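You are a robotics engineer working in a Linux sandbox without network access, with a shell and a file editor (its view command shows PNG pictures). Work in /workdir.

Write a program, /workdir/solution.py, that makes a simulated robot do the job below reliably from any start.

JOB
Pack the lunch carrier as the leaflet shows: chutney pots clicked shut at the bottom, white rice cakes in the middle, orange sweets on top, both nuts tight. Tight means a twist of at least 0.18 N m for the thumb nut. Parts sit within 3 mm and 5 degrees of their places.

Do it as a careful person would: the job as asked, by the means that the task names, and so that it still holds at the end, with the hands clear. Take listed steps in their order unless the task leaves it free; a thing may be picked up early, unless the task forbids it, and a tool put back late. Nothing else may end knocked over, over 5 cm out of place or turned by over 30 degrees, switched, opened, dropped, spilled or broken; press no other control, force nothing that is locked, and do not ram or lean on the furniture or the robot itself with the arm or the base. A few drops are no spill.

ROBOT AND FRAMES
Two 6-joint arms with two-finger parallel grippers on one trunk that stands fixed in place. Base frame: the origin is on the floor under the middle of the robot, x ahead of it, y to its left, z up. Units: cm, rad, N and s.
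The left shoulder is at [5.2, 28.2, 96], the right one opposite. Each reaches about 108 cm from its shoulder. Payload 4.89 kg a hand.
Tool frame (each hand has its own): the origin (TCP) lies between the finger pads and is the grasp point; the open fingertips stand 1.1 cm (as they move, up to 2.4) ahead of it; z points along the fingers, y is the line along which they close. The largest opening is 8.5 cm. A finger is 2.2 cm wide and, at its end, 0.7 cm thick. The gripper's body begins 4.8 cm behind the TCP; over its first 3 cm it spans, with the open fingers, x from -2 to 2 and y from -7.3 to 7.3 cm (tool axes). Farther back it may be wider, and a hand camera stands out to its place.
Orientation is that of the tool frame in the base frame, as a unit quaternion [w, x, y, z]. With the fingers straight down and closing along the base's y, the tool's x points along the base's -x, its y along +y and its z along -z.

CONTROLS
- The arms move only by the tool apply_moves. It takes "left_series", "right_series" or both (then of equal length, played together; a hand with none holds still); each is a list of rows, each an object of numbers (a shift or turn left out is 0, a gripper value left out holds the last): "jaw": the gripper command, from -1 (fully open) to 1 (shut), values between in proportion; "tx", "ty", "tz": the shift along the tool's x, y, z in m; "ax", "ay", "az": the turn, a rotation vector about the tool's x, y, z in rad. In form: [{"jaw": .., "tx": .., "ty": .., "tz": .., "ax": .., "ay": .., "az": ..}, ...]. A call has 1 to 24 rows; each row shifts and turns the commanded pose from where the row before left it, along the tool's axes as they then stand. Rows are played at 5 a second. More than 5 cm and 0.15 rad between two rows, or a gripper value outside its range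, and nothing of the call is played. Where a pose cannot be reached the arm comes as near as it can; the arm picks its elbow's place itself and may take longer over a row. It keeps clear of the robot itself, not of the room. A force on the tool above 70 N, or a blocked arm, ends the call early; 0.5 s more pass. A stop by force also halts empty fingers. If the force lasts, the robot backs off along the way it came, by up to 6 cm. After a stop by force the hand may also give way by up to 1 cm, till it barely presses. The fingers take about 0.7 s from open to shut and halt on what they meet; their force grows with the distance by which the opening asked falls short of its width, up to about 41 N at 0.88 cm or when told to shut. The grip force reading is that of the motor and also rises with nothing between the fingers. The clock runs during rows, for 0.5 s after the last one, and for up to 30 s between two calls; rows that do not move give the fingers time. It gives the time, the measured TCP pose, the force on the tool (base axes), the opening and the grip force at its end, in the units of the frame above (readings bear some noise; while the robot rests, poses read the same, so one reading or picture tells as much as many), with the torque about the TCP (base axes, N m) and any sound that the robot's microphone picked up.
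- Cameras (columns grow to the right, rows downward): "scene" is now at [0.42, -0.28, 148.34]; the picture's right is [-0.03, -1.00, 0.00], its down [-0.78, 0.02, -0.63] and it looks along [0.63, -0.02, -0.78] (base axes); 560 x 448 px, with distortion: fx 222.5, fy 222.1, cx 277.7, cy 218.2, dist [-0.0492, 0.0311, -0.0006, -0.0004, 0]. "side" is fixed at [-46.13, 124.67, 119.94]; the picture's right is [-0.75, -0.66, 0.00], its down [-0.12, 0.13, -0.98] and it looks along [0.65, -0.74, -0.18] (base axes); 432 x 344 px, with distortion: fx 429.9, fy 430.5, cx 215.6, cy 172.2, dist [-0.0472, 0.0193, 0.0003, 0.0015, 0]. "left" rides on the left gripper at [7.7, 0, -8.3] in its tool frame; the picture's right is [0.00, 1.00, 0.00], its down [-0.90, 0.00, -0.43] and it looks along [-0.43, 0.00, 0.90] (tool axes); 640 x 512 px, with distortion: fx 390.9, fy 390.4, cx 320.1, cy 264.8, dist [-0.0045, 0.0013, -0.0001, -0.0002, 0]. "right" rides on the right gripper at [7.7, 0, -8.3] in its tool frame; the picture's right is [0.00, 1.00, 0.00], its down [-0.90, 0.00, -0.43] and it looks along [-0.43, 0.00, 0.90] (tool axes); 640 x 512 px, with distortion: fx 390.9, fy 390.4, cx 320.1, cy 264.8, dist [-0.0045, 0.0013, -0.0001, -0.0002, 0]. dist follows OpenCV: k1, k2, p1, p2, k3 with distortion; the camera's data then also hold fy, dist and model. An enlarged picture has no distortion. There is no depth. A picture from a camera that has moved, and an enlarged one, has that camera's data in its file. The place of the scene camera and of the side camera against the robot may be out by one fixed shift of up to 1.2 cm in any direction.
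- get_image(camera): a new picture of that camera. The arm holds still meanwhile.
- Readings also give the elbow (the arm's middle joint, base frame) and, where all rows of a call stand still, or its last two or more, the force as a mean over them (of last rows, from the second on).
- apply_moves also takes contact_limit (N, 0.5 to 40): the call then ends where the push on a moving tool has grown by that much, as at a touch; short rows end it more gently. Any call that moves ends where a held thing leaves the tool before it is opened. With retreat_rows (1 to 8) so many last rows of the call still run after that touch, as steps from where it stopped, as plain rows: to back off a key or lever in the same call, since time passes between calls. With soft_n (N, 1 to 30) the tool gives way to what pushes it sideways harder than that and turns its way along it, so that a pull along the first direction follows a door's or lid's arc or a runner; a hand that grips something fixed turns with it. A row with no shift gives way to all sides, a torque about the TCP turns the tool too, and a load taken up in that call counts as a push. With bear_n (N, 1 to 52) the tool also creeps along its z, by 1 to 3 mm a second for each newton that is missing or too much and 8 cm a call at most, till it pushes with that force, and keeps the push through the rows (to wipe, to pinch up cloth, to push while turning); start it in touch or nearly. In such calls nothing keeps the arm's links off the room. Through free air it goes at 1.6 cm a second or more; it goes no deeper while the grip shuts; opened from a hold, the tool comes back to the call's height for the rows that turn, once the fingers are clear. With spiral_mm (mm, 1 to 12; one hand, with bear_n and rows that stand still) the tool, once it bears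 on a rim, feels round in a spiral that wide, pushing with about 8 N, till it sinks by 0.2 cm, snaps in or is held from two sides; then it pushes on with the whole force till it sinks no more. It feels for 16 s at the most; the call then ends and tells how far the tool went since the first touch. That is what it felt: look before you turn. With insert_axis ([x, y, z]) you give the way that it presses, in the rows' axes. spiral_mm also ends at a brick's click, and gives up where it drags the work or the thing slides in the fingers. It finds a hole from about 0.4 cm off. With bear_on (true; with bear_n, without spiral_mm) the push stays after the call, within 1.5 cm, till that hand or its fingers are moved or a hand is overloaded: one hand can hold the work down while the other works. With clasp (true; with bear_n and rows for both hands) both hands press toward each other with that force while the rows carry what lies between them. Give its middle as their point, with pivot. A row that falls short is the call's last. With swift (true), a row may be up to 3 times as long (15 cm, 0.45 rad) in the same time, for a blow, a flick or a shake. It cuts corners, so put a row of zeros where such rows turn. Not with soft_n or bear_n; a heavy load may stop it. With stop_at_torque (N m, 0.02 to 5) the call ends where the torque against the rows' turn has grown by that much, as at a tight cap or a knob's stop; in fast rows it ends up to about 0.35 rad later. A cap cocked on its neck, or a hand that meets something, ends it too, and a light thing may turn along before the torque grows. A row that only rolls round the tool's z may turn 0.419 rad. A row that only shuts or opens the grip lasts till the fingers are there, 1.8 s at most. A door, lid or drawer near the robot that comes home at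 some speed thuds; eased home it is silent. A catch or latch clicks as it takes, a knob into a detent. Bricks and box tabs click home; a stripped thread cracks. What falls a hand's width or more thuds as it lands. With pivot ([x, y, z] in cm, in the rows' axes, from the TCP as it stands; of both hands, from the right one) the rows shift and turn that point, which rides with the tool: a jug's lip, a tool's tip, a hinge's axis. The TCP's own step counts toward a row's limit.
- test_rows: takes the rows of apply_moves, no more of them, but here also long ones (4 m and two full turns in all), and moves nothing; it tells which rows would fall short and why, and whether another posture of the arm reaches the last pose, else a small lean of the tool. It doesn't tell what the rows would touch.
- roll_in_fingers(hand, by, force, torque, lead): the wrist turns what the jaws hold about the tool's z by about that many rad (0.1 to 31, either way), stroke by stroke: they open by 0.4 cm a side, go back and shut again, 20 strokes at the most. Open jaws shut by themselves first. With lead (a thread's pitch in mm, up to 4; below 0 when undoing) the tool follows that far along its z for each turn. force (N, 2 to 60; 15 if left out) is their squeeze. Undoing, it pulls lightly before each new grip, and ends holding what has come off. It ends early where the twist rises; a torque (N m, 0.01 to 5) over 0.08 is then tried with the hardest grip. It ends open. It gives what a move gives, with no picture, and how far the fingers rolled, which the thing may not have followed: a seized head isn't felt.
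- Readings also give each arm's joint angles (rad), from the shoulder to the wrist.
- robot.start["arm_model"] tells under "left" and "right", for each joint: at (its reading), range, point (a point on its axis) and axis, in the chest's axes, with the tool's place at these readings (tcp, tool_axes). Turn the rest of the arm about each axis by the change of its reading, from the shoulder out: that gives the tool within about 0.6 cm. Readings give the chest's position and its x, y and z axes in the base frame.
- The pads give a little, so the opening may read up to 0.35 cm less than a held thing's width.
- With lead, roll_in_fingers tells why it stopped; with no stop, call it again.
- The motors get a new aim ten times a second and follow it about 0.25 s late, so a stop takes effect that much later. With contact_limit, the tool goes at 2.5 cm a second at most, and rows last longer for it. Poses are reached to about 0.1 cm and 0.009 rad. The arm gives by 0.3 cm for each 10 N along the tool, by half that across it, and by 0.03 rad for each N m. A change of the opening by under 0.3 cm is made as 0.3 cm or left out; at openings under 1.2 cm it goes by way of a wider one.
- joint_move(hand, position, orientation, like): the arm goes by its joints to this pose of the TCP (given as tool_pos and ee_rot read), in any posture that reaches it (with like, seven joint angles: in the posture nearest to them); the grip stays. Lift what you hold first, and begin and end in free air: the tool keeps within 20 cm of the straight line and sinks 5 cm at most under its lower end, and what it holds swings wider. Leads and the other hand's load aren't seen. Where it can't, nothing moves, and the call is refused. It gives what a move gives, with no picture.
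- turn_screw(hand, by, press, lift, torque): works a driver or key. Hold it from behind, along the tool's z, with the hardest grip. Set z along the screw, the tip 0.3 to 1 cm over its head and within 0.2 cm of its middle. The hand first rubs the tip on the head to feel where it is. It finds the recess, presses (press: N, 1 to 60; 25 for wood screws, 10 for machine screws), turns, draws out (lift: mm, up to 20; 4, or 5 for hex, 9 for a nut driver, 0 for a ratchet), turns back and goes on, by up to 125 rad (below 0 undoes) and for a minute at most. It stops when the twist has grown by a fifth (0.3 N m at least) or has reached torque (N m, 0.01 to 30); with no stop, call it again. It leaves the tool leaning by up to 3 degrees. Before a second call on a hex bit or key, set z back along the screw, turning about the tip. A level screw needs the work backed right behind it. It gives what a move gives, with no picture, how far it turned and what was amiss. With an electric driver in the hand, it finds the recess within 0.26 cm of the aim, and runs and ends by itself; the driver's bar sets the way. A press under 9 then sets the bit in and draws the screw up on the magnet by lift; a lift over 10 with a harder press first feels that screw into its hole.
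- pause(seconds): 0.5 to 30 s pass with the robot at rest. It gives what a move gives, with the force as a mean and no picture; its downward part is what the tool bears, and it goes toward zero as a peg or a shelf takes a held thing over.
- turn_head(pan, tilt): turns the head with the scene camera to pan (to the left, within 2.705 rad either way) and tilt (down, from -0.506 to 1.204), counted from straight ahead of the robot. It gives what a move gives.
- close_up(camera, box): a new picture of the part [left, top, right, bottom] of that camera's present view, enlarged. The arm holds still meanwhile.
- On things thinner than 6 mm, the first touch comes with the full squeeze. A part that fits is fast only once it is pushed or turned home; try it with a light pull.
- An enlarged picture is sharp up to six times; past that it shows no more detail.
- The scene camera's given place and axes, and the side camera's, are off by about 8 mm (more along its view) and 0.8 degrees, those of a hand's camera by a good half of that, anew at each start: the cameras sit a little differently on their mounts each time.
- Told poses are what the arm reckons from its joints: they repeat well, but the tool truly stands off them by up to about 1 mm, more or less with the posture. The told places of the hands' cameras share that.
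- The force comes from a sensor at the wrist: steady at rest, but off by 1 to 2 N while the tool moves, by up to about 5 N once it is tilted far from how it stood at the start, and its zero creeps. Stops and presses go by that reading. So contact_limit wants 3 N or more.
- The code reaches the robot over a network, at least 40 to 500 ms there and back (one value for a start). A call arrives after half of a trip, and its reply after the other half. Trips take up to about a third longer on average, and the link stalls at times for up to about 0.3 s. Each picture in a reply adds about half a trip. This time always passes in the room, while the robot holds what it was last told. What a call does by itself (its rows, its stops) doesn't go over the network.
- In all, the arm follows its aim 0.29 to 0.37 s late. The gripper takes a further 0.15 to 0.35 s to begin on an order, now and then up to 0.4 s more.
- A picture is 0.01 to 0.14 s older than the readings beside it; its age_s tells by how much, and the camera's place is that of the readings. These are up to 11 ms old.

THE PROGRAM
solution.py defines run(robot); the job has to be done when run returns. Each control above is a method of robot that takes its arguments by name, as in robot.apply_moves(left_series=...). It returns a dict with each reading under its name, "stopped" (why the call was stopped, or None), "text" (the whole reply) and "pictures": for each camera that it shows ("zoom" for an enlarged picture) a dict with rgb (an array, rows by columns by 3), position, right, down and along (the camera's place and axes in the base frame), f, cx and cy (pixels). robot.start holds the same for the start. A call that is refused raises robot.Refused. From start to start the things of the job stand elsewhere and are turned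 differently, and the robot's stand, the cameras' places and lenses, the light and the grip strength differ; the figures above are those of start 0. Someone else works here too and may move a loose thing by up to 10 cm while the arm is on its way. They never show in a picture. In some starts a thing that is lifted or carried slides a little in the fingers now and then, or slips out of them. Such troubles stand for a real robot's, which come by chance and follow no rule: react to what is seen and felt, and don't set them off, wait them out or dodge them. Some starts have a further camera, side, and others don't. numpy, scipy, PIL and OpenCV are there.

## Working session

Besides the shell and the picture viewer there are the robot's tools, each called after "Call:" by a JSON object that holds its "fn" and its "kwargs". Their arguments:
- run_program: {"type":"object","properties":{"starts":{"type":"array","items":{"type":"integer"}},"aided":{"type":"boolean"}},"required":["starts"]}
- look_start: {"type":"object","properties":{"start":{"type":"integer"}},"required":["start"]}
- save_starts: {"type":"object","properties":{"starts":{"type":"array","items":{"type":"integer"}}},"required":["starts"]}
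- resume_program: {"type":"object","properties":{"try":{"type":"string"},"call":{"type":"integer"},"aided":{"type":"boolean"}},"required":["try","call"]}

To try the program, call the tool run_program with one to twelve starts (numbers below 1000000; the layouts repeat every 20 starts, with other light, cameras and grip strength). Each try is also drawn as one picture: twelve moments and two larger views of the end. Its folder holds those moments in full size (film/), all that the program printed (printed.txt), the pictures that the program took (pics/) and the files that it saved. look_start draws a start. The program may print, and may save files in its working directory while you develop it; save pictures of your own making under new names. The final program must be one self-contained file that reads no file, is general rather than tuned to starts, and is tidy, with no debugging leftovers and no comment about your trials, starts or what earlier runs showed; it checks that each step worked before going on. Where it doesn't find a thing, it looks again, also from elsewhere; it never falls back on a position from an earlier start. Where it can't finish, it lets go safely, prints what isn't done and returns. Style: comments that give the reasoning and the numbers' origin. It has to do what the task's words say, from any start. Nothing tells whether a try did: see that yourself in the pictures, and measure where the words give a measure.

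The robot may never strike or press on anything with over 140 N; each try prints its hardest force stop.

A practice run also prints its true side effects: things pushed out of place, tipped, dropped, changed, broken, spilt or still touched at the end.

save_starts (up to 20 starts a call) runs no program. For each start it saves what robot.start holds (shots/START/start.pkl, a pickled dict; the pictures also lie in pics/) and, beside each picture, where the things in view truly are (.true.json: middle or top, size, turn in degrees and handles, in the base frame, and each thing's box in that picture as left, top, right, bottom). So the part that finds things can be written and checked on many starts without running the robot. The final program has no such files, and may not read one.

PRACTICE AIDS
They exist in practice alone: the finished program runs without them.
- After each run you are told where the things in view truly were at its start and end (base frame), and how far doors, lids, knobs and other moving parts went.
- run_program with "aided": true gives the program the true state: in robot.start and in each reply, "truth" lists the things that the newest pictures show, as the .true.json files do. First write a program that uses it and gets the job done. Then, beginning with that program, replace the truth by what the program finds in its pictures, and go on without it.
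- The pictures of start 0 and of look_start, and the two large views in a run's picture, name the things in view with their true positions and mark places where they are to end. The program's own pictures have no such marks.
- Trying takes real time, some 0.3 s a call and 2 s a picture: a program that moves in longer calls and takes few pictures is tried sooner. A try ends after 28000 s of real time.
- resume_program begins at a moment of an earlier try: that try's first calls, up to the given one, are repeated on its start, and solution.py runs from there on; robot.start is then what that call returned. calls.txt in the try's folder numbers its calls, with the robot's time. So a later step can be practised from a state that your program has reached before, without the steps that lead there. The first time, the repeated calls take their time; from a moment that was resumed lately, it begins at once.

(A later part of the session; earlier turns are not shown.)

View /workdir/tmp/m.png

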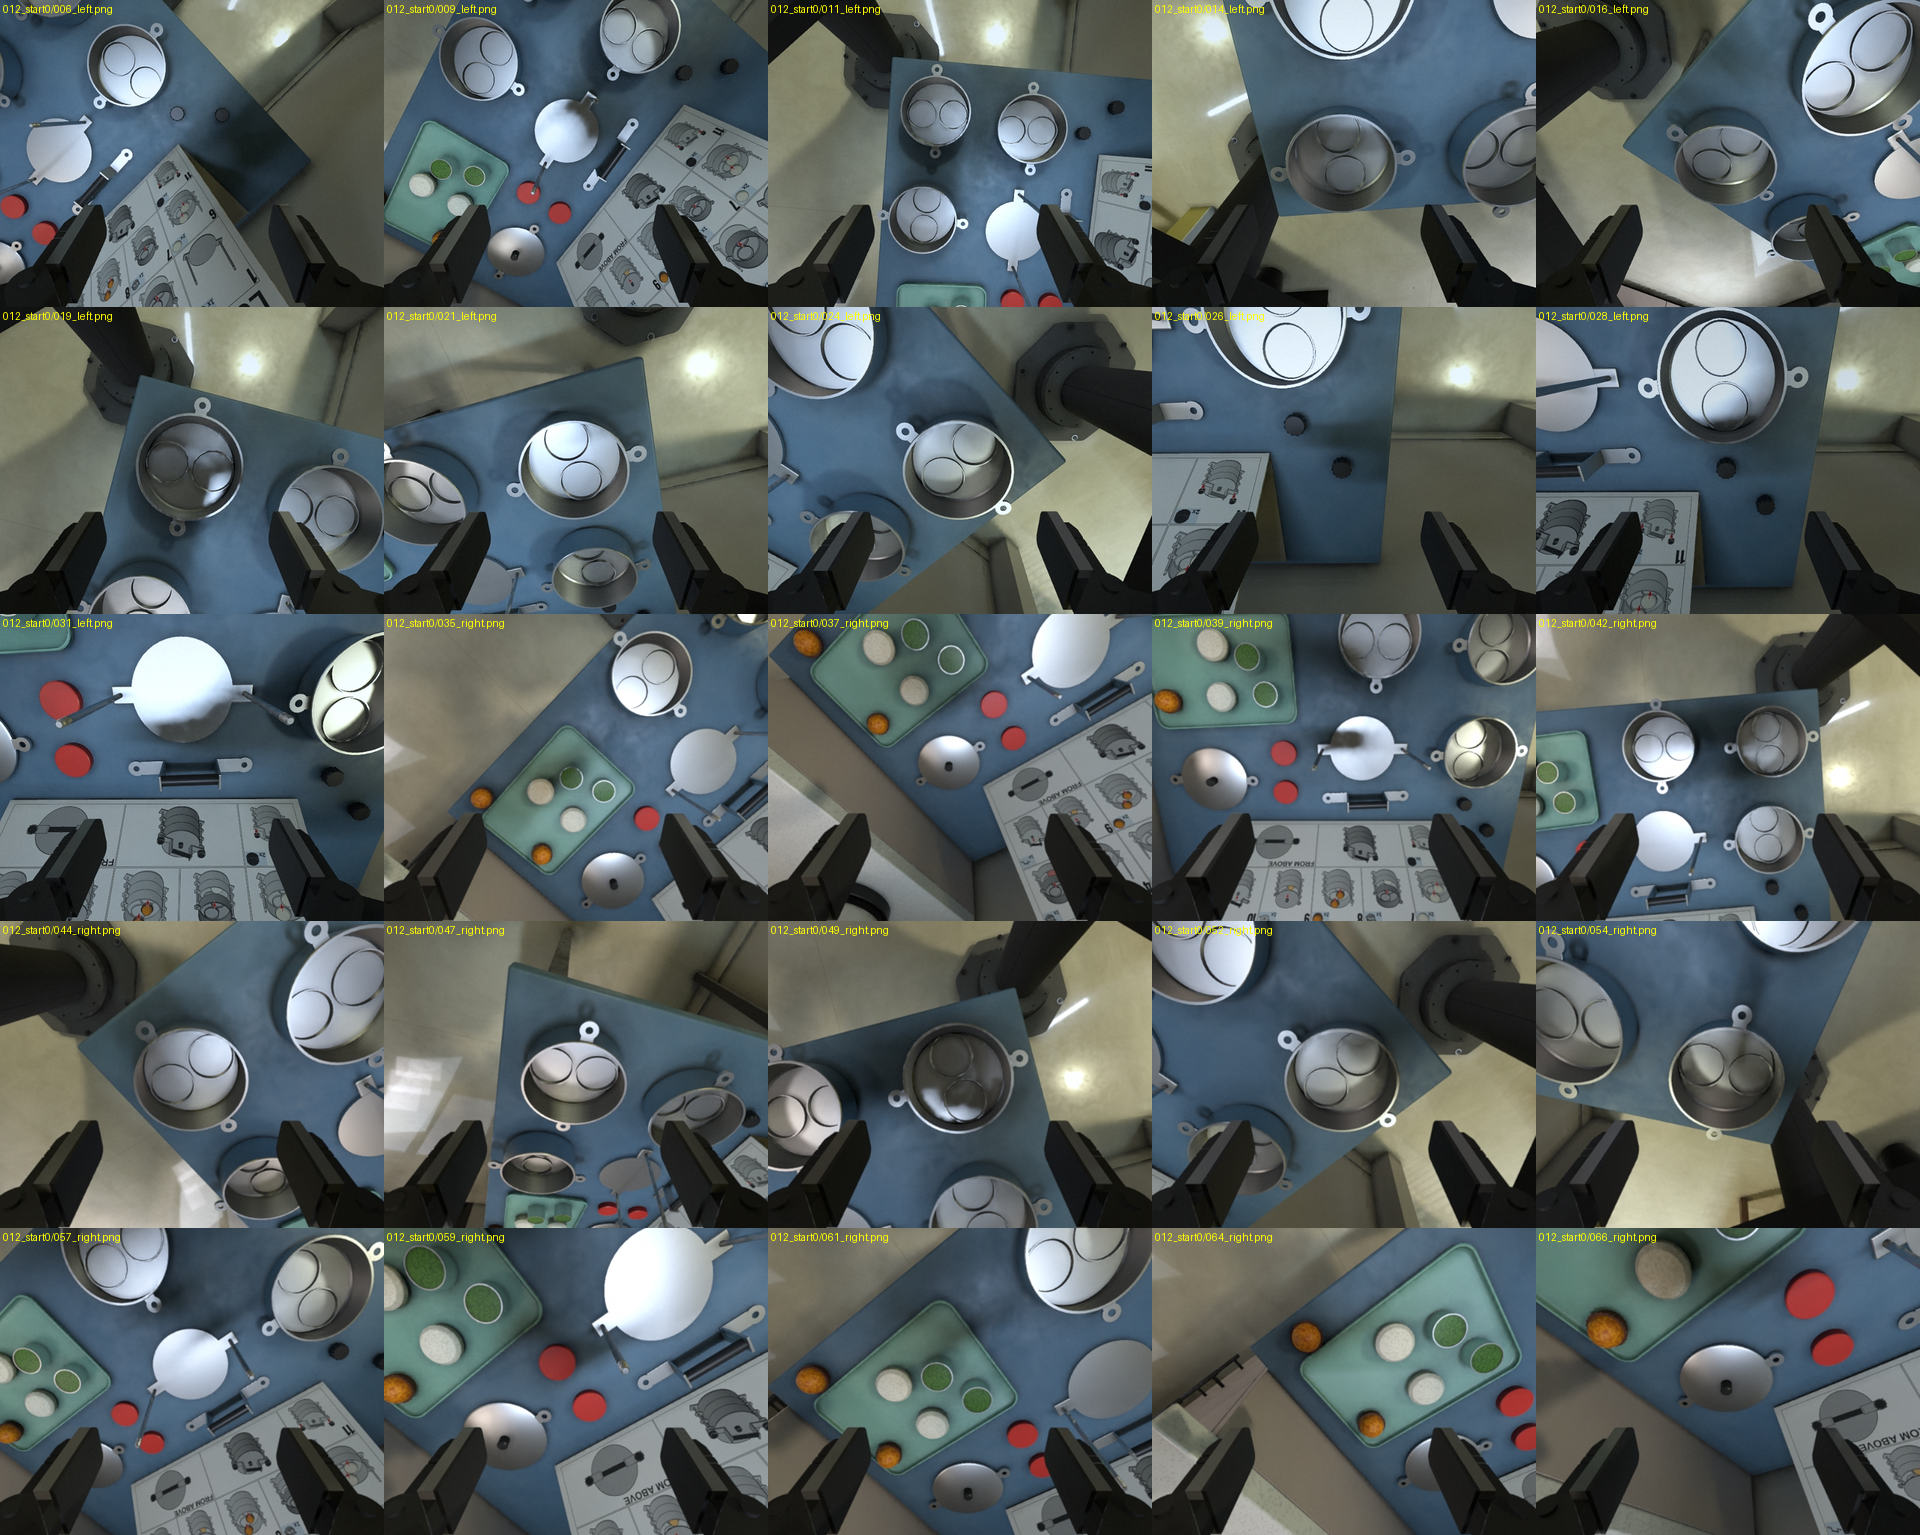

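Call:
{"fn": "run_program", "kwargs": {"starts": [1,2,3,4,5,6,7,8,9,10], "aided": true}}

```text
start 1: the program ran to its end; ended at 102 s after 55 calls; force stops 0; side effects: none; picture: runs/013_start1/film.png
truly, at the start (base frame, cm): carrier frame middle [71.9, -3.5, 81.5], turned -41.0 degrees; lunch tin middle [60.6, -15.0, 76.2], turned -41.0 degrees; lunch tin middle [44.8, 0.5, 76.2], turned -52.0 degrees; lunch tin middle [58.7, 11.0, 76.2], turned -52.0 degrees; carrier lid middle [95.3, -20.3, 75.2], turned -39.0 degrees; carrier handle middle [79.2, 3.6, 76.6], turned -52.0 degrees; chutney pot middle [71.4, -25.2, 75.7], turned 106.0 degrees; rice cake middle [75.9, -33.6, 75.6], turned 130.0 degrees; sweet ball middle [84.0, -37.0, 76.0], turned -160.0 degrees; chutney pot middle [79.0, -21.3, 75.7], turned -166.0 degrees; rice cake middle [82.0, -28.5, 75.6], turned 130.0 degrees; sweet ball middle [93.6, -37.7, 75.6], turned 79.0 degrees; pot lid middle [82.1, -13.1, 74.6], turned 151.0 degrees; thumb nut middle [67.7, 20.3, 74.9], turned -21.0 degrees; pot lid middle [89.3, -7.4, 74.6], turned 137.0 degrees; thumb nut middle [70.3, 14.1, 74.9], turned 79.0 degrees
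truly, at the end (base frame, cm): carrier frame middle [71.9, -3.5, 81.5], turned -41.0 degrees; lunch tin middle [60.6, -15.0, 76.2], turned -41.0 degrees; lunch tin middle [44.8, 0.5, 76.2], turned -52.0 degrees; lunch tin middle [58.7, 11.0, 76.2], turned -52.0 degrees; carrier lid middle [95.3, -20.3, 75.2], turned -39.0 degrees; carrier handle middle [79.2, 3.6, 76.6], turned -52.0 degrees; chutney pot middle [71.4, -25.2, 75.7], turned 106.0 degrees; rice cake middle [75.9, -33.6, 75.6], turned 130.0 degrees; sweet ball middle [84.0, -37.0, 76.0], turned -160.0 degrees; chutney pot middle [79.0, -21.3, 75.7], turned -166.0 degrees; rice cake middle [82.0, -28.5, 75.6], turned 130.0 degrees; sweet ball middle [93.6, -37.7, 75.6], turned 79.0 degrees; pot lid middle [82.1, -13.1, 74.6], turned 151.0 degrees; thumb nut middle [67.7, 20.3, 74.9], turned -21.0 degrees; pot lid middle [89.3, -7.4, 74.6], turned 137.0 degrees; thumb nut middle [70.3, 14.1, 74.9], turned 79.0 degrees
((80.0, -2.9999923706054688), (62.225406646728516, 73.53910827636719), 45.0)
high out of reach [ 73.73   1.01 108.51] [ 73.96828933  -1.93643904 108.83071008]

start 2: the program ran to its end; ended at 77 s after 55 calls; force stops 0; side effects: none; picture: runs/013_start2/film.png
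truly, at the start (base frame, cm): carrier frame middle [69.1, 6.7, 81.5], turned -43.0 degrees; lunch tin middle [55.4, -3.5, 76.2], turned 46.0 degrees; lunch tin middle [40.2, 9.8, 76.2], turned -14.0 degrees; lunch tin middle [57.5, 22.5, 76.2], turned -49.0 degrees; carrier lid middle [92.4, -8.2, 75.2], turned -47.0 degrees; carrier handle middle [76.4, 14.1, 76.6], turned -44.0 degrees; chutney pot middle [66.5, -17.6, 75.7], turned 21.0 degrees; rice cake middle [73.9, -22.8, 75.6], turned -38.0 degrees; sweet ball middle [82.9, -24.8, 76.0], turned -148.0 degrees; chutney pot middle [73.3, -12.9, 75.7], turned 140.0 degrees; rice cake middle [79.4, -18.0, 75.6], turned 140.0 degrees; sweet ball middle [62.5, -23.5, 75.6], turned -16.0 degrees; pot lid middle [79.4, -2.5, 74.6], turned 136.0 degrees; thumb nut middle [73.7, 40.3, 74.9], turned 163.0 degrees; pot lid middle [84.1, 3.4, 74.6], turned 137.0 degrees; thumb nut middle [72.3, 31.3, 74.9], turned 163.0 degrees
truly, at the end (base frame, cm): carrier frame middle [69.1, 6.7, 81.5], turned -43.0 degrees; lunch tin middle [55.4, -3.5, 76.2], turned 46.0 degrees; lunch tin middle [40.2, 9.8, 76.2], turned -14.0 degrees; lunch tin middle [57.5, 22.5, 76.2], turned -49.0 degrees; carrier lid middle [92.4, -8.2, 75.2], turned -47.0 degrees; carrier handle middle [76.4, 14.1, 76.6], turned -44.0 degrees; chutney pot middle [66.5, -17.6, 75.7], turned 21.0 degrees; rice cake middle [73.9, -22.8, 75.6], turned -38.0 degrees; sweet ball middle [82.9, -24.8, 76.0], turned -148.0 degrees; chutney pot middle [73.3, -12.9, 75.7], turned 140.0 degrees; rice cake middle [79.4, -18.0, 75.6], turned 140.0 degrees; sweet ball middle [62.5, -23.5, 75.6], turned -16.0 degrees; pot lid middle [79.4, -2.5, 74.6], turned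 136.0 degrees; thumb nut middle [73.7, 40.3, 74.9], turned 163.0 degrees; pot lid middle [84.1, 3.4, 74.6], turned 137.0 degrees; thumb nut middle [72.3, 31.3, 74.9], turned 163.0 degrees
((73.50000762939453, 7.499992370605469), (60.81118392944336, 70.71067810058594), 45.0)

start 3: the program ran to its end; ended at 89 s after 55 calls; force stops 0; side effects: none; picture: runs/013_start3/film.png
truly, at the start (base frame, cm): carrier frame middle [66.8, -4.6, 81.5], turned -46.0 degrees; lunch tin middle [53.9, -14.4, 76.2], turned -56.0 degrees; lunch tin middle [38.8, -0.3, 76.2], turned -49.0 degrees; lunch tin middle [49.4, 10.9, 76.2], turned -47.0 degrees; carrier lid middle [90.4, -20.1, 75.2], turned -53.0 degrees; carrier handle middle [71.6, 7.0, 76.6], turned -46.0 degrees; chutney pot middle [64.3, -29.0, 75.7], turned 138.0 degrees; rice cake middle [70.2, -34.3, 75.6], turned 138.0 degrees; sweet ball middle [75.2, -38.6, 76.0], turned -55.0 degrees; chutney pot middle [68.8, -21.2, 75.7], turned 89.0 degrees; rice cake middle [75.5, -28.4, 75.6], turned 138.0 degrees; sweet ball middle [83.8, -33.0, 76.0], turned 82.0 degrees; pot lid middle [77.6, -13.3, 74.6], turned 129.0 degrees; thumb nut middle [65.9, 25.3, 74.9], turned 146.0 degrees; pot lid middle [83.4, -6.6, 74.6], turned 138.0 degrees; thumb nut middle [54.8, 21.7, 74.9], turned 12.0 degrees
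truly, at the end (base frame, cm): carrier frame middle [66.8, -4.6, 81.5], turned -46.0 degrees; lunch tin middle [53.9, -14.4, 76.2], turned -56.0 degrees; lunch tin middle [38.8, -0.3, 76.2], turned -49.0 degrees; lunch tin middle [49.4, 10.9, 76.2], turned -47.0 degrees; carrier lid middle [90.4, -20.1, 75.2], turned -53.0 degrees; carrier handle middle [71.6, 7.0, 76.6], turned -46.0 degrees; chutney pot middle [64.3, -29.0, 75.7], turned 138.0 degrees; rice cake middle [70.2, -34.3, 75.6], turned 138.0 degrees; sweet ball middle [75.2, -38.6, 76.0], turned -55.0 degrees; chutney pot middle [68.8, -21.2, 75.7], turned 89.0 degrees; rice cake middle [75.5, -28.4, 75.6], turned 138.0 degrees; sweet ball middle [83.8, -33.0, 76.0], turned 82.0 degrees; pot lid middle [77.6, -13.3, 74.6], turned 129.0 degrees; thumb nut middle [65.9, 25.3, 74.9], turned 146.0 degrees; pot lid middle [83.4, -6.6, 74.6], turned 138.0 degrees; thumb nut middle [54.8, 21.7, 74.9], turned 12.0 degrees
((76.25000762939453, -4.250007629394531), (63.639610290527344, 75.6604232788086), 45.0)

start 4: the program ran to its end; ended at 86 s after 55 calls; force stops 0; side effects: none; picture: runs/013_start4/film.png
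truly, at the start (base frame, cm): carrier frame middle [65.1, 2.8, 81.5], turned -45.0 degrees; lunch tin middle [53.8, -9.0, 76.2], turned -44.0 degrees; lunch tin middle [40.1, 3.5, 76.2], turned -45.0 degrees; lunch tin middle [52.6, 17.3, 76.2], turned -43.0 degrees; carrier lid middle [90.5, -14.5, 75.2], turned -43.0 degrees; carrier handle middle [74.4, 11.5, 76.6], turned -42.0 degrees; chutney pot middle [65.6, -20.5, 75.7], turned -127.0 degrees; rice cake middle [69.5, -25.6, 75.6], turned 131.0 degrees; sweet ball middle [74.7, -31.5, 76.0], turned 131.0 degrees; chutney pot middle [70.4, -14.4, 75.7], turned 131.0 degrees; rice cake middle [76.6, -21.8, 75.6], turned 127.0 degrees; sweet ball middle [80.8, -26.3, 76.0], turned 131.0 degrees; pot lid middle [76.5, -4.7, 74.6], turned -26.0 degrees; thumb nut middle [55.7, 32.0, 74.9], turned -56.0 degrees; pot lid middle [81.9, 0.2, 74.6], turned 128.0 degrees; thumb nut middle [63.4, 30.1, 74.9], turned 44.0 degrees
truly, at the end (base frame, cm): carrier frame middle [65.1, 2.8, 81.5], turned -45.0 degrees; lunch tin middle [53.8, -9.0, 76.2], turned -44.0 degrees; lunch tin middle [40.1, 3.5, 76.2], turned -45.0 degrees; lunch tin middle [52.6, 17.3, 76.2], turned -43.0 degrees; carrier lid middle [90.5, -14.5, 75.2], turned -43.0 degrees; carrier handle middle [74.4, 11.5, 76.6], turned -42.0 degrees; chutney pot middle [65.6, -20.5, 75.7], turned -127.0 degrees; rice cake middle [69.5, -25.6, 75.6], turned 131.0 degrees; sweet ball middle [74.7, -31.5, 76.0], turned 131.0 degrees; chutney pot middle [70.4, -14.4, 75.7], turned 131.0 degrees; rice cake middle [76.6, -21.8, 75.6], turned 127.0 degrees; sweet ball middle [80.8, -26.3, 76.0], turned 131.0 degrees; pot lid middle [76.5, -4.7, 74.6], turned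 -26.0 degrees; thumb nut middle [55.7, 32.0, 74.9], turned -56.0 degrees; pot lid middle [81.9, 0.2, 74.6], turned 128.0 degrees; thumb nut middle [63.4, 30.1, 74.9], turned 44.0 degrees
((70.25000762939453, 3.25), (60.10407257080078, 70.71067810058594), 45.0)

start 5: the program ran to its end; ended at 96 s after 55 calls; force stops 0; side effects: none; picture: runs/013_start5/film.png
truly, at the start (base frame, cm): carrier frame middle [68.5, 1.7, 81.5], turned -42.0 degrees; lunch tin middle [57.6, -12.9, 76.2], turned -43.0 degrees; lunch tin middle [38.8, 4.9, 76.2], turned 12.0 degrees; lunch tin middle [54.2, 16.8, 76.2], turned 140.0 degrees; carrier lid middle [92.6, -16.3, 75.2], turned -45.0 degrees; carrier handle middle [76.2, 6.9, 76.6], turned -45.0 degrees; chutney pot middle [66.5, -28.5, 75.7], turned -169.0 degrees; rice cake middle [72.9, -31.6, 75.6], turned 132.0 degrees; sweet ball middle [78.2, -37.4, 76.0], turned 132.0 degrees; chutney pot middle [75.1, -18.8, 75.7], turned 80.0 degrees; rice cake middle [78.8, -26.2, 75.6], turned 132.0 degrees; sweet ball middle [85.3, -31.2, 76.0], turned 29.0 degrees; pot lid middle [79.2, -9.8, 74.6], turned 151.0 degrees; thumb nut middle [67.2, 30.8, 74.9], turned -21.0 degrees; pot lid middle [84.0, -4.2, 74.6], turned 122.0 degrees; thumb nut middle [63.0, 26.8, 74.9], turned 117.0 degrees
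truly, at the end (base frame, cm): carrier frame middle [68.5, 1.7, 81.5], turned -42.0 degrees; lunch tin middle [57.6, -12.9, 76.2], turned -43.0 degrees; lunch tin middle [38.8, 4.9, 76.2], turned 12.0 degrees; lunch tin middle [54.2, 16.8, 76.2], turned 140.0 degrees; carrier lid middle [92.6, -16.3, 75.2], turned -45.0 degrees; carrier handle middle [76.2, 6.9, 76.6], turned -45.0 degrees; chutney pot middle [66.5, -28.5, 75.7], turned -169.0 degrees; rice cake middle [72.9, -31.6, 75.6], turned 132.0 degrees; sweet ball middle [78.2, -37.4, 76.0], turned 132.0 degrees; chutney pot middle [75.1, -18.8, 75.7], turned 80.0 degrees; rice cake middle [78.8, -26.2, 75.6], turned 132.0 degrees; sweet ball middle [85.3, -31.2, 76.0], turned 29.0 degrees; pot lid middle [79.2, -9.8, 74.6], turned 151.0 degrees; thumb nut middle [67.2, 30.8, 74.9], turned -21.0 degrees; pot lid middle [84.0, -4.2, 74.6], turned 122.0 degrees; thumb nut middle [63.0, 26.8, 74.9], turned 117.0 degrees
((76.50000762939453, -0.5000076293945312), (62.22539520263672, 73.53910064697266), 45.0)

start 6: the program ran to its end; ended at 79 s after 55 calls; force stops 0; side effects: none; picture: runs/013_start6/film.png
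truly, at the start (base frame, cm): carrier frame middle [63.8, -4.0, 81.5], turned -50.0 degrees; lunch tin middle [54.5, -17.8, 76.2], turned -50.0 degrees; lunch tin middle [36.8, -0.2, 76.2], turned -28.0 degrees; lunch tin middle [49.4, 10.4, 76.2], turned -46.0 degrees; carrier lid middle [89.6, -19.5, 75.2], turned -51.0 degrees; carrier handle middle [73.0, 4.1, 76.6], turned -43.0 degrees; chutney pot middle [67.0, -29.2, 75.7], turned 109.0 degrees; rice cake middle [72.0, -34.1, 75.6], turned 135.0 degrees; sweet ball middle [76.5, -39.3, 76.0], turned -2.0 degrees; chutney pot middle [72.2, -22.8, 75.7], turned 135.0 degrees; rice cake middle [77.7, -28.4, 75.6], turned 135.0 degrees; sweet ball middle [83.3, -34.1, 76.0], turned 135.0 degrees; pot lid middle [75.4, -13.1, 74.6], turned 137.0 degrees; thumb nut middle [52.1, 21.7, 74.9], turned 177.0 degrees; pot lid middle [81.2, -7.0, 74.6], turned 36.0 degrees; thumb nut middle [58.9, 19.9, 74.9], turned -156.0 degrees
truly, at the end (base frame, cm): carrier frame middle [63.8, -4.0, 81.5], turned -50.0 degrees; lunch tin middle [54.5, -17.8, 76.2], turned -50.0 degrees; lunch tin middle [36.8, -0.2, 76.2], turned -28.0 degrees; lunch tin middle [49.4, 10.4, 76.2], turned -46.0 degrees; carrier lid middle [89.6, -19.5, 75.2], turned -51.0 degrees; carrier handle middle [73.0, 4.1, 76.6], turned -43.0 degrees; chutney pot middle [67.0, -29.2, 75.7], turned 109.0 degrees; rice cake middle [72.0, -34.1, 75.6], turned 135.0 degrees; sweet ball middle [76.5, -39.3, 76.0], turned -2.0 degrees; chutney pot middle [72.2, -22.8, 75.7], turned 135.0 degrees; rice cake middle [77.7, -28.4, 75.6], turned 135.0 degrees; sweet ball middle [83.3, -34.1, 76.0], turned 135.0 degrees; pot lid middle [75.4, -13.1, 74.6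], turned 137.0 degrees; thumb nut middle [52.1, 21.7, 74.9], turned 177.0 degrees; pot lid middle [81.2, -7.0, 74.6], turned 36.0 degrees; thumb nut middle [58.9, 19.9, 74.9], turned -156.0 degrees
((71.25, -3.7500038146972656), (61.51828384399414, 72.12489318847656), 45.0)

start 7: the program ran to its end; ended at 83 s after 55 calls; force stops 0; side effects: none; picture: runs/013_start7/film.png
truly, at the start (base frame, cm): carrier frame middle [71.1, -3.8, 81.5], turned -45.0 degrees; lunch tin middle [60.1, -17.1, 76.2], turned -134.0 degrees; lunch tin middle [41.5, -1.6, 76.2], turned 116.0 degrees; lunch tin middle [54.9, 9.0, 76.2], turned -47.0 degrees; carrier lid middle [97.0, -20.5, 75.2], turned -46.0 degrees; carrier handle middle [77.7, 3.5, 76.6], turned -45.0 degrees; chutney pot middle [72.6, -28.8, 75.7], turned 135.0 degrees; rice cake middle [78.2, -34.4, 75.6], turned 135.0 degrees; sweet ball middle [90.9, -35.8, 76.0], turned 8.0 degrees; chutney pot middle [80.3, -21.9, 75.7], turned 153.0 degrees; rice cake middle [83.9, -28.8, 75.6], turned 135.0 degrees; sweet ball middle [72.3, -38.4, 75.6], turned 106.0 degrees; pot lid middle [82.9, -14.3, 74.6], turned 128.0 degrees; thumb nut middle [75.2, 20.8, 74.9], turned 112.0 degrees; pot lid middle [89.1, -8.0, 74.6], turned 147.0 degrees; thumb nut middle [63.0, 17.6, 74.9], turned 109.0 degrees
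truly, at the end (base frame, cm): carrier frame middle [71.1, -3.8, 81.5], turned -45.0 degrees; lunch tin middle [60.1, -17.1, 76.2], turned -134.0 degrees; lunch tin middle [41.5, -1.6, 76.2], turned 116.0 degrees; lunch tin middle [54.9, 9.0, 76.2], turned -47.0 degrees; carrier lid middle [97.0, -20.5, 75.2], turned -46.0 degrees; carrier handle middle [77.7, 3.5, 76.6], turned -45.0 degrees; chutney pot middle [72.6, -28.8, 75.7], turned 135.0 degrees; rice cake middle [78.2, -34.4, 75.6], turned 135.0 degrees; sweet ball middle [90.9, -35.8, 76.0], turned 8.0 degrees; chutney pot middle [80.3, -21.9, 75.7], turned 153.0 degrees; rice cake middle [83.9, -28.8, 75.6], turned 135.0 degrees; sweet ball middle [72.3, -38.4, 75.6], turned 106.0 degrees; pot lid middle [82.9, -14.3, 74.6], turned 128.0 degrees; thumb nut middle [75.2, 20.8, 74.9], turned 112.0 degrees; pot lid middle [89.1, -8.0, 74.6], turned 147.0 degrees; thumb nut middle [63.0, 17.6, 74.9], turned 109.0 degrees
((78.24034118652344, -2.9337120056152344), (62.88268280029297, 74.10643005371094), 41.987213134765625)

start 8: the program ran to its end; ended at 95 s after 55 calls; force stops 0; side effects: none; picture: runs/013_start8/film.png
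truly, at the start (base frame, cm): carrier frame middle [72.4, -3.0, 81.5], turned -43.0 degrees; lunch tin middle [62.2, -15.9, 76.2], turned -49.0 degrees; lunch tin middle [48.3, -2.0, 76.2], turned -49.0 degrees; lunch tin middle [57.5, 10.7, 76.2], turned -43.0 degrees; carrier lid middle [96.3, -22.4, 75.2], turned -40.0 degrees; carrier handle middle [79.8, 3.4, 76.6], turned -45.0 degrees; chutney pot middle [68.7, -28.6, 75.7], turned 82.0 degrees; rice cake middle [76.7, -34.9, 75.6], turned 133.0 degrees; sweet ball middle [82.1, -40.7, 76.0], turned 133.0 degrees; chutney pot middle [77.2, -23.6, 75.7], turned 133.0 degrees; rice cake middle [82.6, -29.4, 75.6], turned 133.0 degrees; sweet ball middle [87.9, -35.2, 76.0], turned 133.0 degrees; pot lid middle [82.9, -11.5, 74.6], turned 149.0 degrees; thumb nut middle [66.9, 21.8, 74.9], turned -125.0 degrees; pot lid middle [88.6, -7.6, 74.6], turned 131.0 degrees; thumb nut middle [69.1, 13.7, 74.9], turned 107.0 degrees
truly, at the end (base frame, cm): carrier frame middle [72.4, -3.0, 81.5], turned -43.0 degrees; lunch tin middle [62.2, -15.9, 76.2], turned -49.0 degrees; lunch tin middle [48.3, -2.0, 76.2], turned -49.0 degrees; lunch tin middle [57.5, 10.7, 76.2], turned -43.0 degrees; carrier lid middle [96.3, -22.4, 75.2], turned -40.0 degrees; carrier handle middle [79.8, 3.4, 76.6], turned -45.0 degrees; chutney pot middle [68.7, -28.6, 75.7], turned 82.0 degrees; rice cake middle [76.7, -34.9, 75.6], turned 133.0 degrees; sweet ball middle [82.1, -40.7, 76.0], turned 133.0 degrees; chutney pot middle [77.2, -23.6, 75.7], turned 133.0 degrees; rice cake middle [82.6, -29.4, 75.6], turned 133.0 degrees; sweet ball middle [87.9, -35.2, 76.0], turned 133.0 degrees; pot lid middle [82.9, -11.5, 74.6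], turned 149.0 degrees; thumb nut middle [66.9, 21.8, 74.9], turned -125.0 degrees; pot lid middle [88.6, -7.6, 74.6], turned 131.0 degrees; thumb nut middle [69.1, 13.7, 74.9], turned 107.0 degrees
((77.5, -4.5), (60.81118392944336, 72.12489318847656), 45.0)
high out of reach [ 71.36  -3.   108.69] [ 71.46828933  -3.43644667 108.83071008]

start 9: the program ran to its end; ended at 78 s after 55 calls; force stops 0; side effects: none; picture: runs/013_start9/film.png
truly, at the start (base frame, cm): carrier frame middle [70.8, -5.0, 81.5], turned -52.0 degrees; lunch tin middle [57.5, -18.3, 76.2], turned 151.0 degrees; lunch tin middle [44.5, -0.9, 76.2], turned -48.0 degrees; lunch tin middle [56.4, 9.7, 76.2], turned -42.0 degrees; carrier lid middle [95.6, -19.4, 75.2], turned -43.0 degrees; carrier handle middle [75.8, 4.2, 76.6], turned -42.0 degrees; chutney pot middle [71.5, -29.2, 75.7], turned 142.0 degrees; rice cake middle [77.8, -34.1, 75.6], turned 142.0 degrees; sweet ball middle [79.7, -44.4, 75.6], turned -107.0 degrees; chutney pot middle [75.1, -21.5, 75.7], turned -146.0 degrees; rice cake middle [82.7, -27.7, 75.6], turned 142.0 degrees; sweet ball middle [88.9, -32.6, 76.0], turned 142.0 degrees; pot lid middle [85.1, -11.0, 74.6], turned 129.0 degrees; thumb nut middle [70.2, 24.7, 74.9], turned -12.0 degrees; pot lid middle [87.4, -3.5, 74.6], turned -139.0 degrees; thumb nut middle [65.3, 15.7, 74.9], turned 126.0 degrees
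truly, at the end (base frame, cm): carrier frame middle [70.8, -5.0, 81.5], turned -52.0 degrees; lunch tin middle [57.5, -18.3, 76.2], turned 151.0 degrees; lunch tin middle [44.5, -0.9, 76.2], turned -48.0 degrees; lunch tin middle [56.4, 9.7, 76.2], turned -42.0 degrees; carrier lid middle [95.6, -19.4, 75.2], turned -43.0 degrees; carrier handle middle [75.8, 4.2, 76.6], turned -42.0 degrees; chutney pot middle [71.5, -29.2, 75.7], turned 142.0 degrees; rice cake middle [77.8, -34.1, 75.6], turned 142.0 degrees; sweet ball middle [79.7, -44.4, 75.6], turned -107.0 degrees; chutney pot middle [75.1, -21.5, 75.7], turned -146.0 degrees; rice cake middle [82.7, -27.7, 75.6], turned 142.0 degrees; sweet ball middle [88.9, -32.6, 76.0], turned 142.0 degrees; pot lid middle [85.1, -11.0, 74.6], turned 129.0 degrees; thumb nut middle [70.2, 24.7, 74.9], turned -12.0 degrees; pot lid middle [87.4, -3.5, 74.6], turned -139.0 degrees; thumb nut middle [65.3, 15.7, 74.9], turned 126.0 degrees
((77.75, -5.25), (61.51828384399414, 73.53910827636719), 45.0)
high out of reach [ 71.58  -2.51 108.68] [ 71.71828933  -4.18644667 108.83071008]

start 10: the program ran to its end; ended at 88 s after 55 calls; force stops 0; side effects: none; picture: runs/013_start10/film.png
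truly, at the start (base frame, cm): carrier frame middle [71.0, 3.5, 81.5], turned -50.0 degrees; lunch tin middle [59.1, -8.3, 76.2], turned 43.0 degrees; lunch tin middle [45.6, 5.8, 76.2], turned -44.0 degrees; lunch tin middle [55.7, 16.9, 76.2], turned -40.0 degrees; carrier lid middle [95.1, -12.4, 75.2], turned -46.0 degrees; carrier handle middle [80.2, 10.2, 76.6], turned -39.0 degrees; chutney pot middle [71.0, -18.8, 75.7], turned 127.0 degrees; rice cake middle [75.8, -25.1, 75.6], turned 127.0 degrees; sweet ball middle [80.6, -31.4, 76.0], turned 127.0 degrees; chutney pot middle [77.4, -14.0, 75.7], turned 127.0 degrees; rice cake middle [82.2, -20.3, 75.6], turned 127.0 degrees; sweet ball middle [87.0, -26.6, 76.0], turned 127.0 degrees; pot lid middle [83.7, -5.0, 74.6], turned 142.0 degrees; thumb nut middle [68.8, 37.0, 74.9], turned -110.0 degrees; pot lid middle [89.0, 0.7, 74.6], turned 151.0 degrees; thumb nut middle [67.9, 21.2, 74.9], turned 29.0 degrees
truly, at the end (base frame, cm): carrier frame middle [71.0, 3.5, 81.5], turned -50.0 degrees; lunch tin middle [59.1, -8.3, 76.2], turned 43.0 degrees; lunch tin middle [45.6, 5.8, 76.2], turned -44.0 degrees; lunch tin middle [55.7, 16.9, 76.2], turned -40.0 degrees; carrier lid middle [95.1, -12.4, 75.2], turned -46.0 degrees; carrier handle middle [80.2, 10.2, 76.6], turned -39.0 degrees; chutney pot middle [71.0, -18.8, 75.7], turned 127.0 degrees; rice cake middle [75.8, -25.1, 75.6], turned 127.0 degrees; sweet ball middle [80.6, -31.4, 76.0], turned 127.0 degrees; chutney pot middle [77.4, -14.0, 75.7], turned 127.0 degrees; rice cake middle [82.2, -20.3, 75.6], turned 127.0 degrees; sweet ball middle [87.0, -26.6, 76.0], turned 127.0 degrees; pot lid middle [83.7, -5.0, 74.6], turned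 142.0 degrees; thumb nut middle [68.8, 37.0, 74.9], turned -110.0 degrees; pot lid middle [89.0, 0.7, 74.6], turned 151.0 degrees; thumb nut middle [67.9, 21.2, 74.9], turned 29.0 degrees
((77.0, 2.9999961853027344), (60.81117630004883, 72.12489318847656), 45.0)
```

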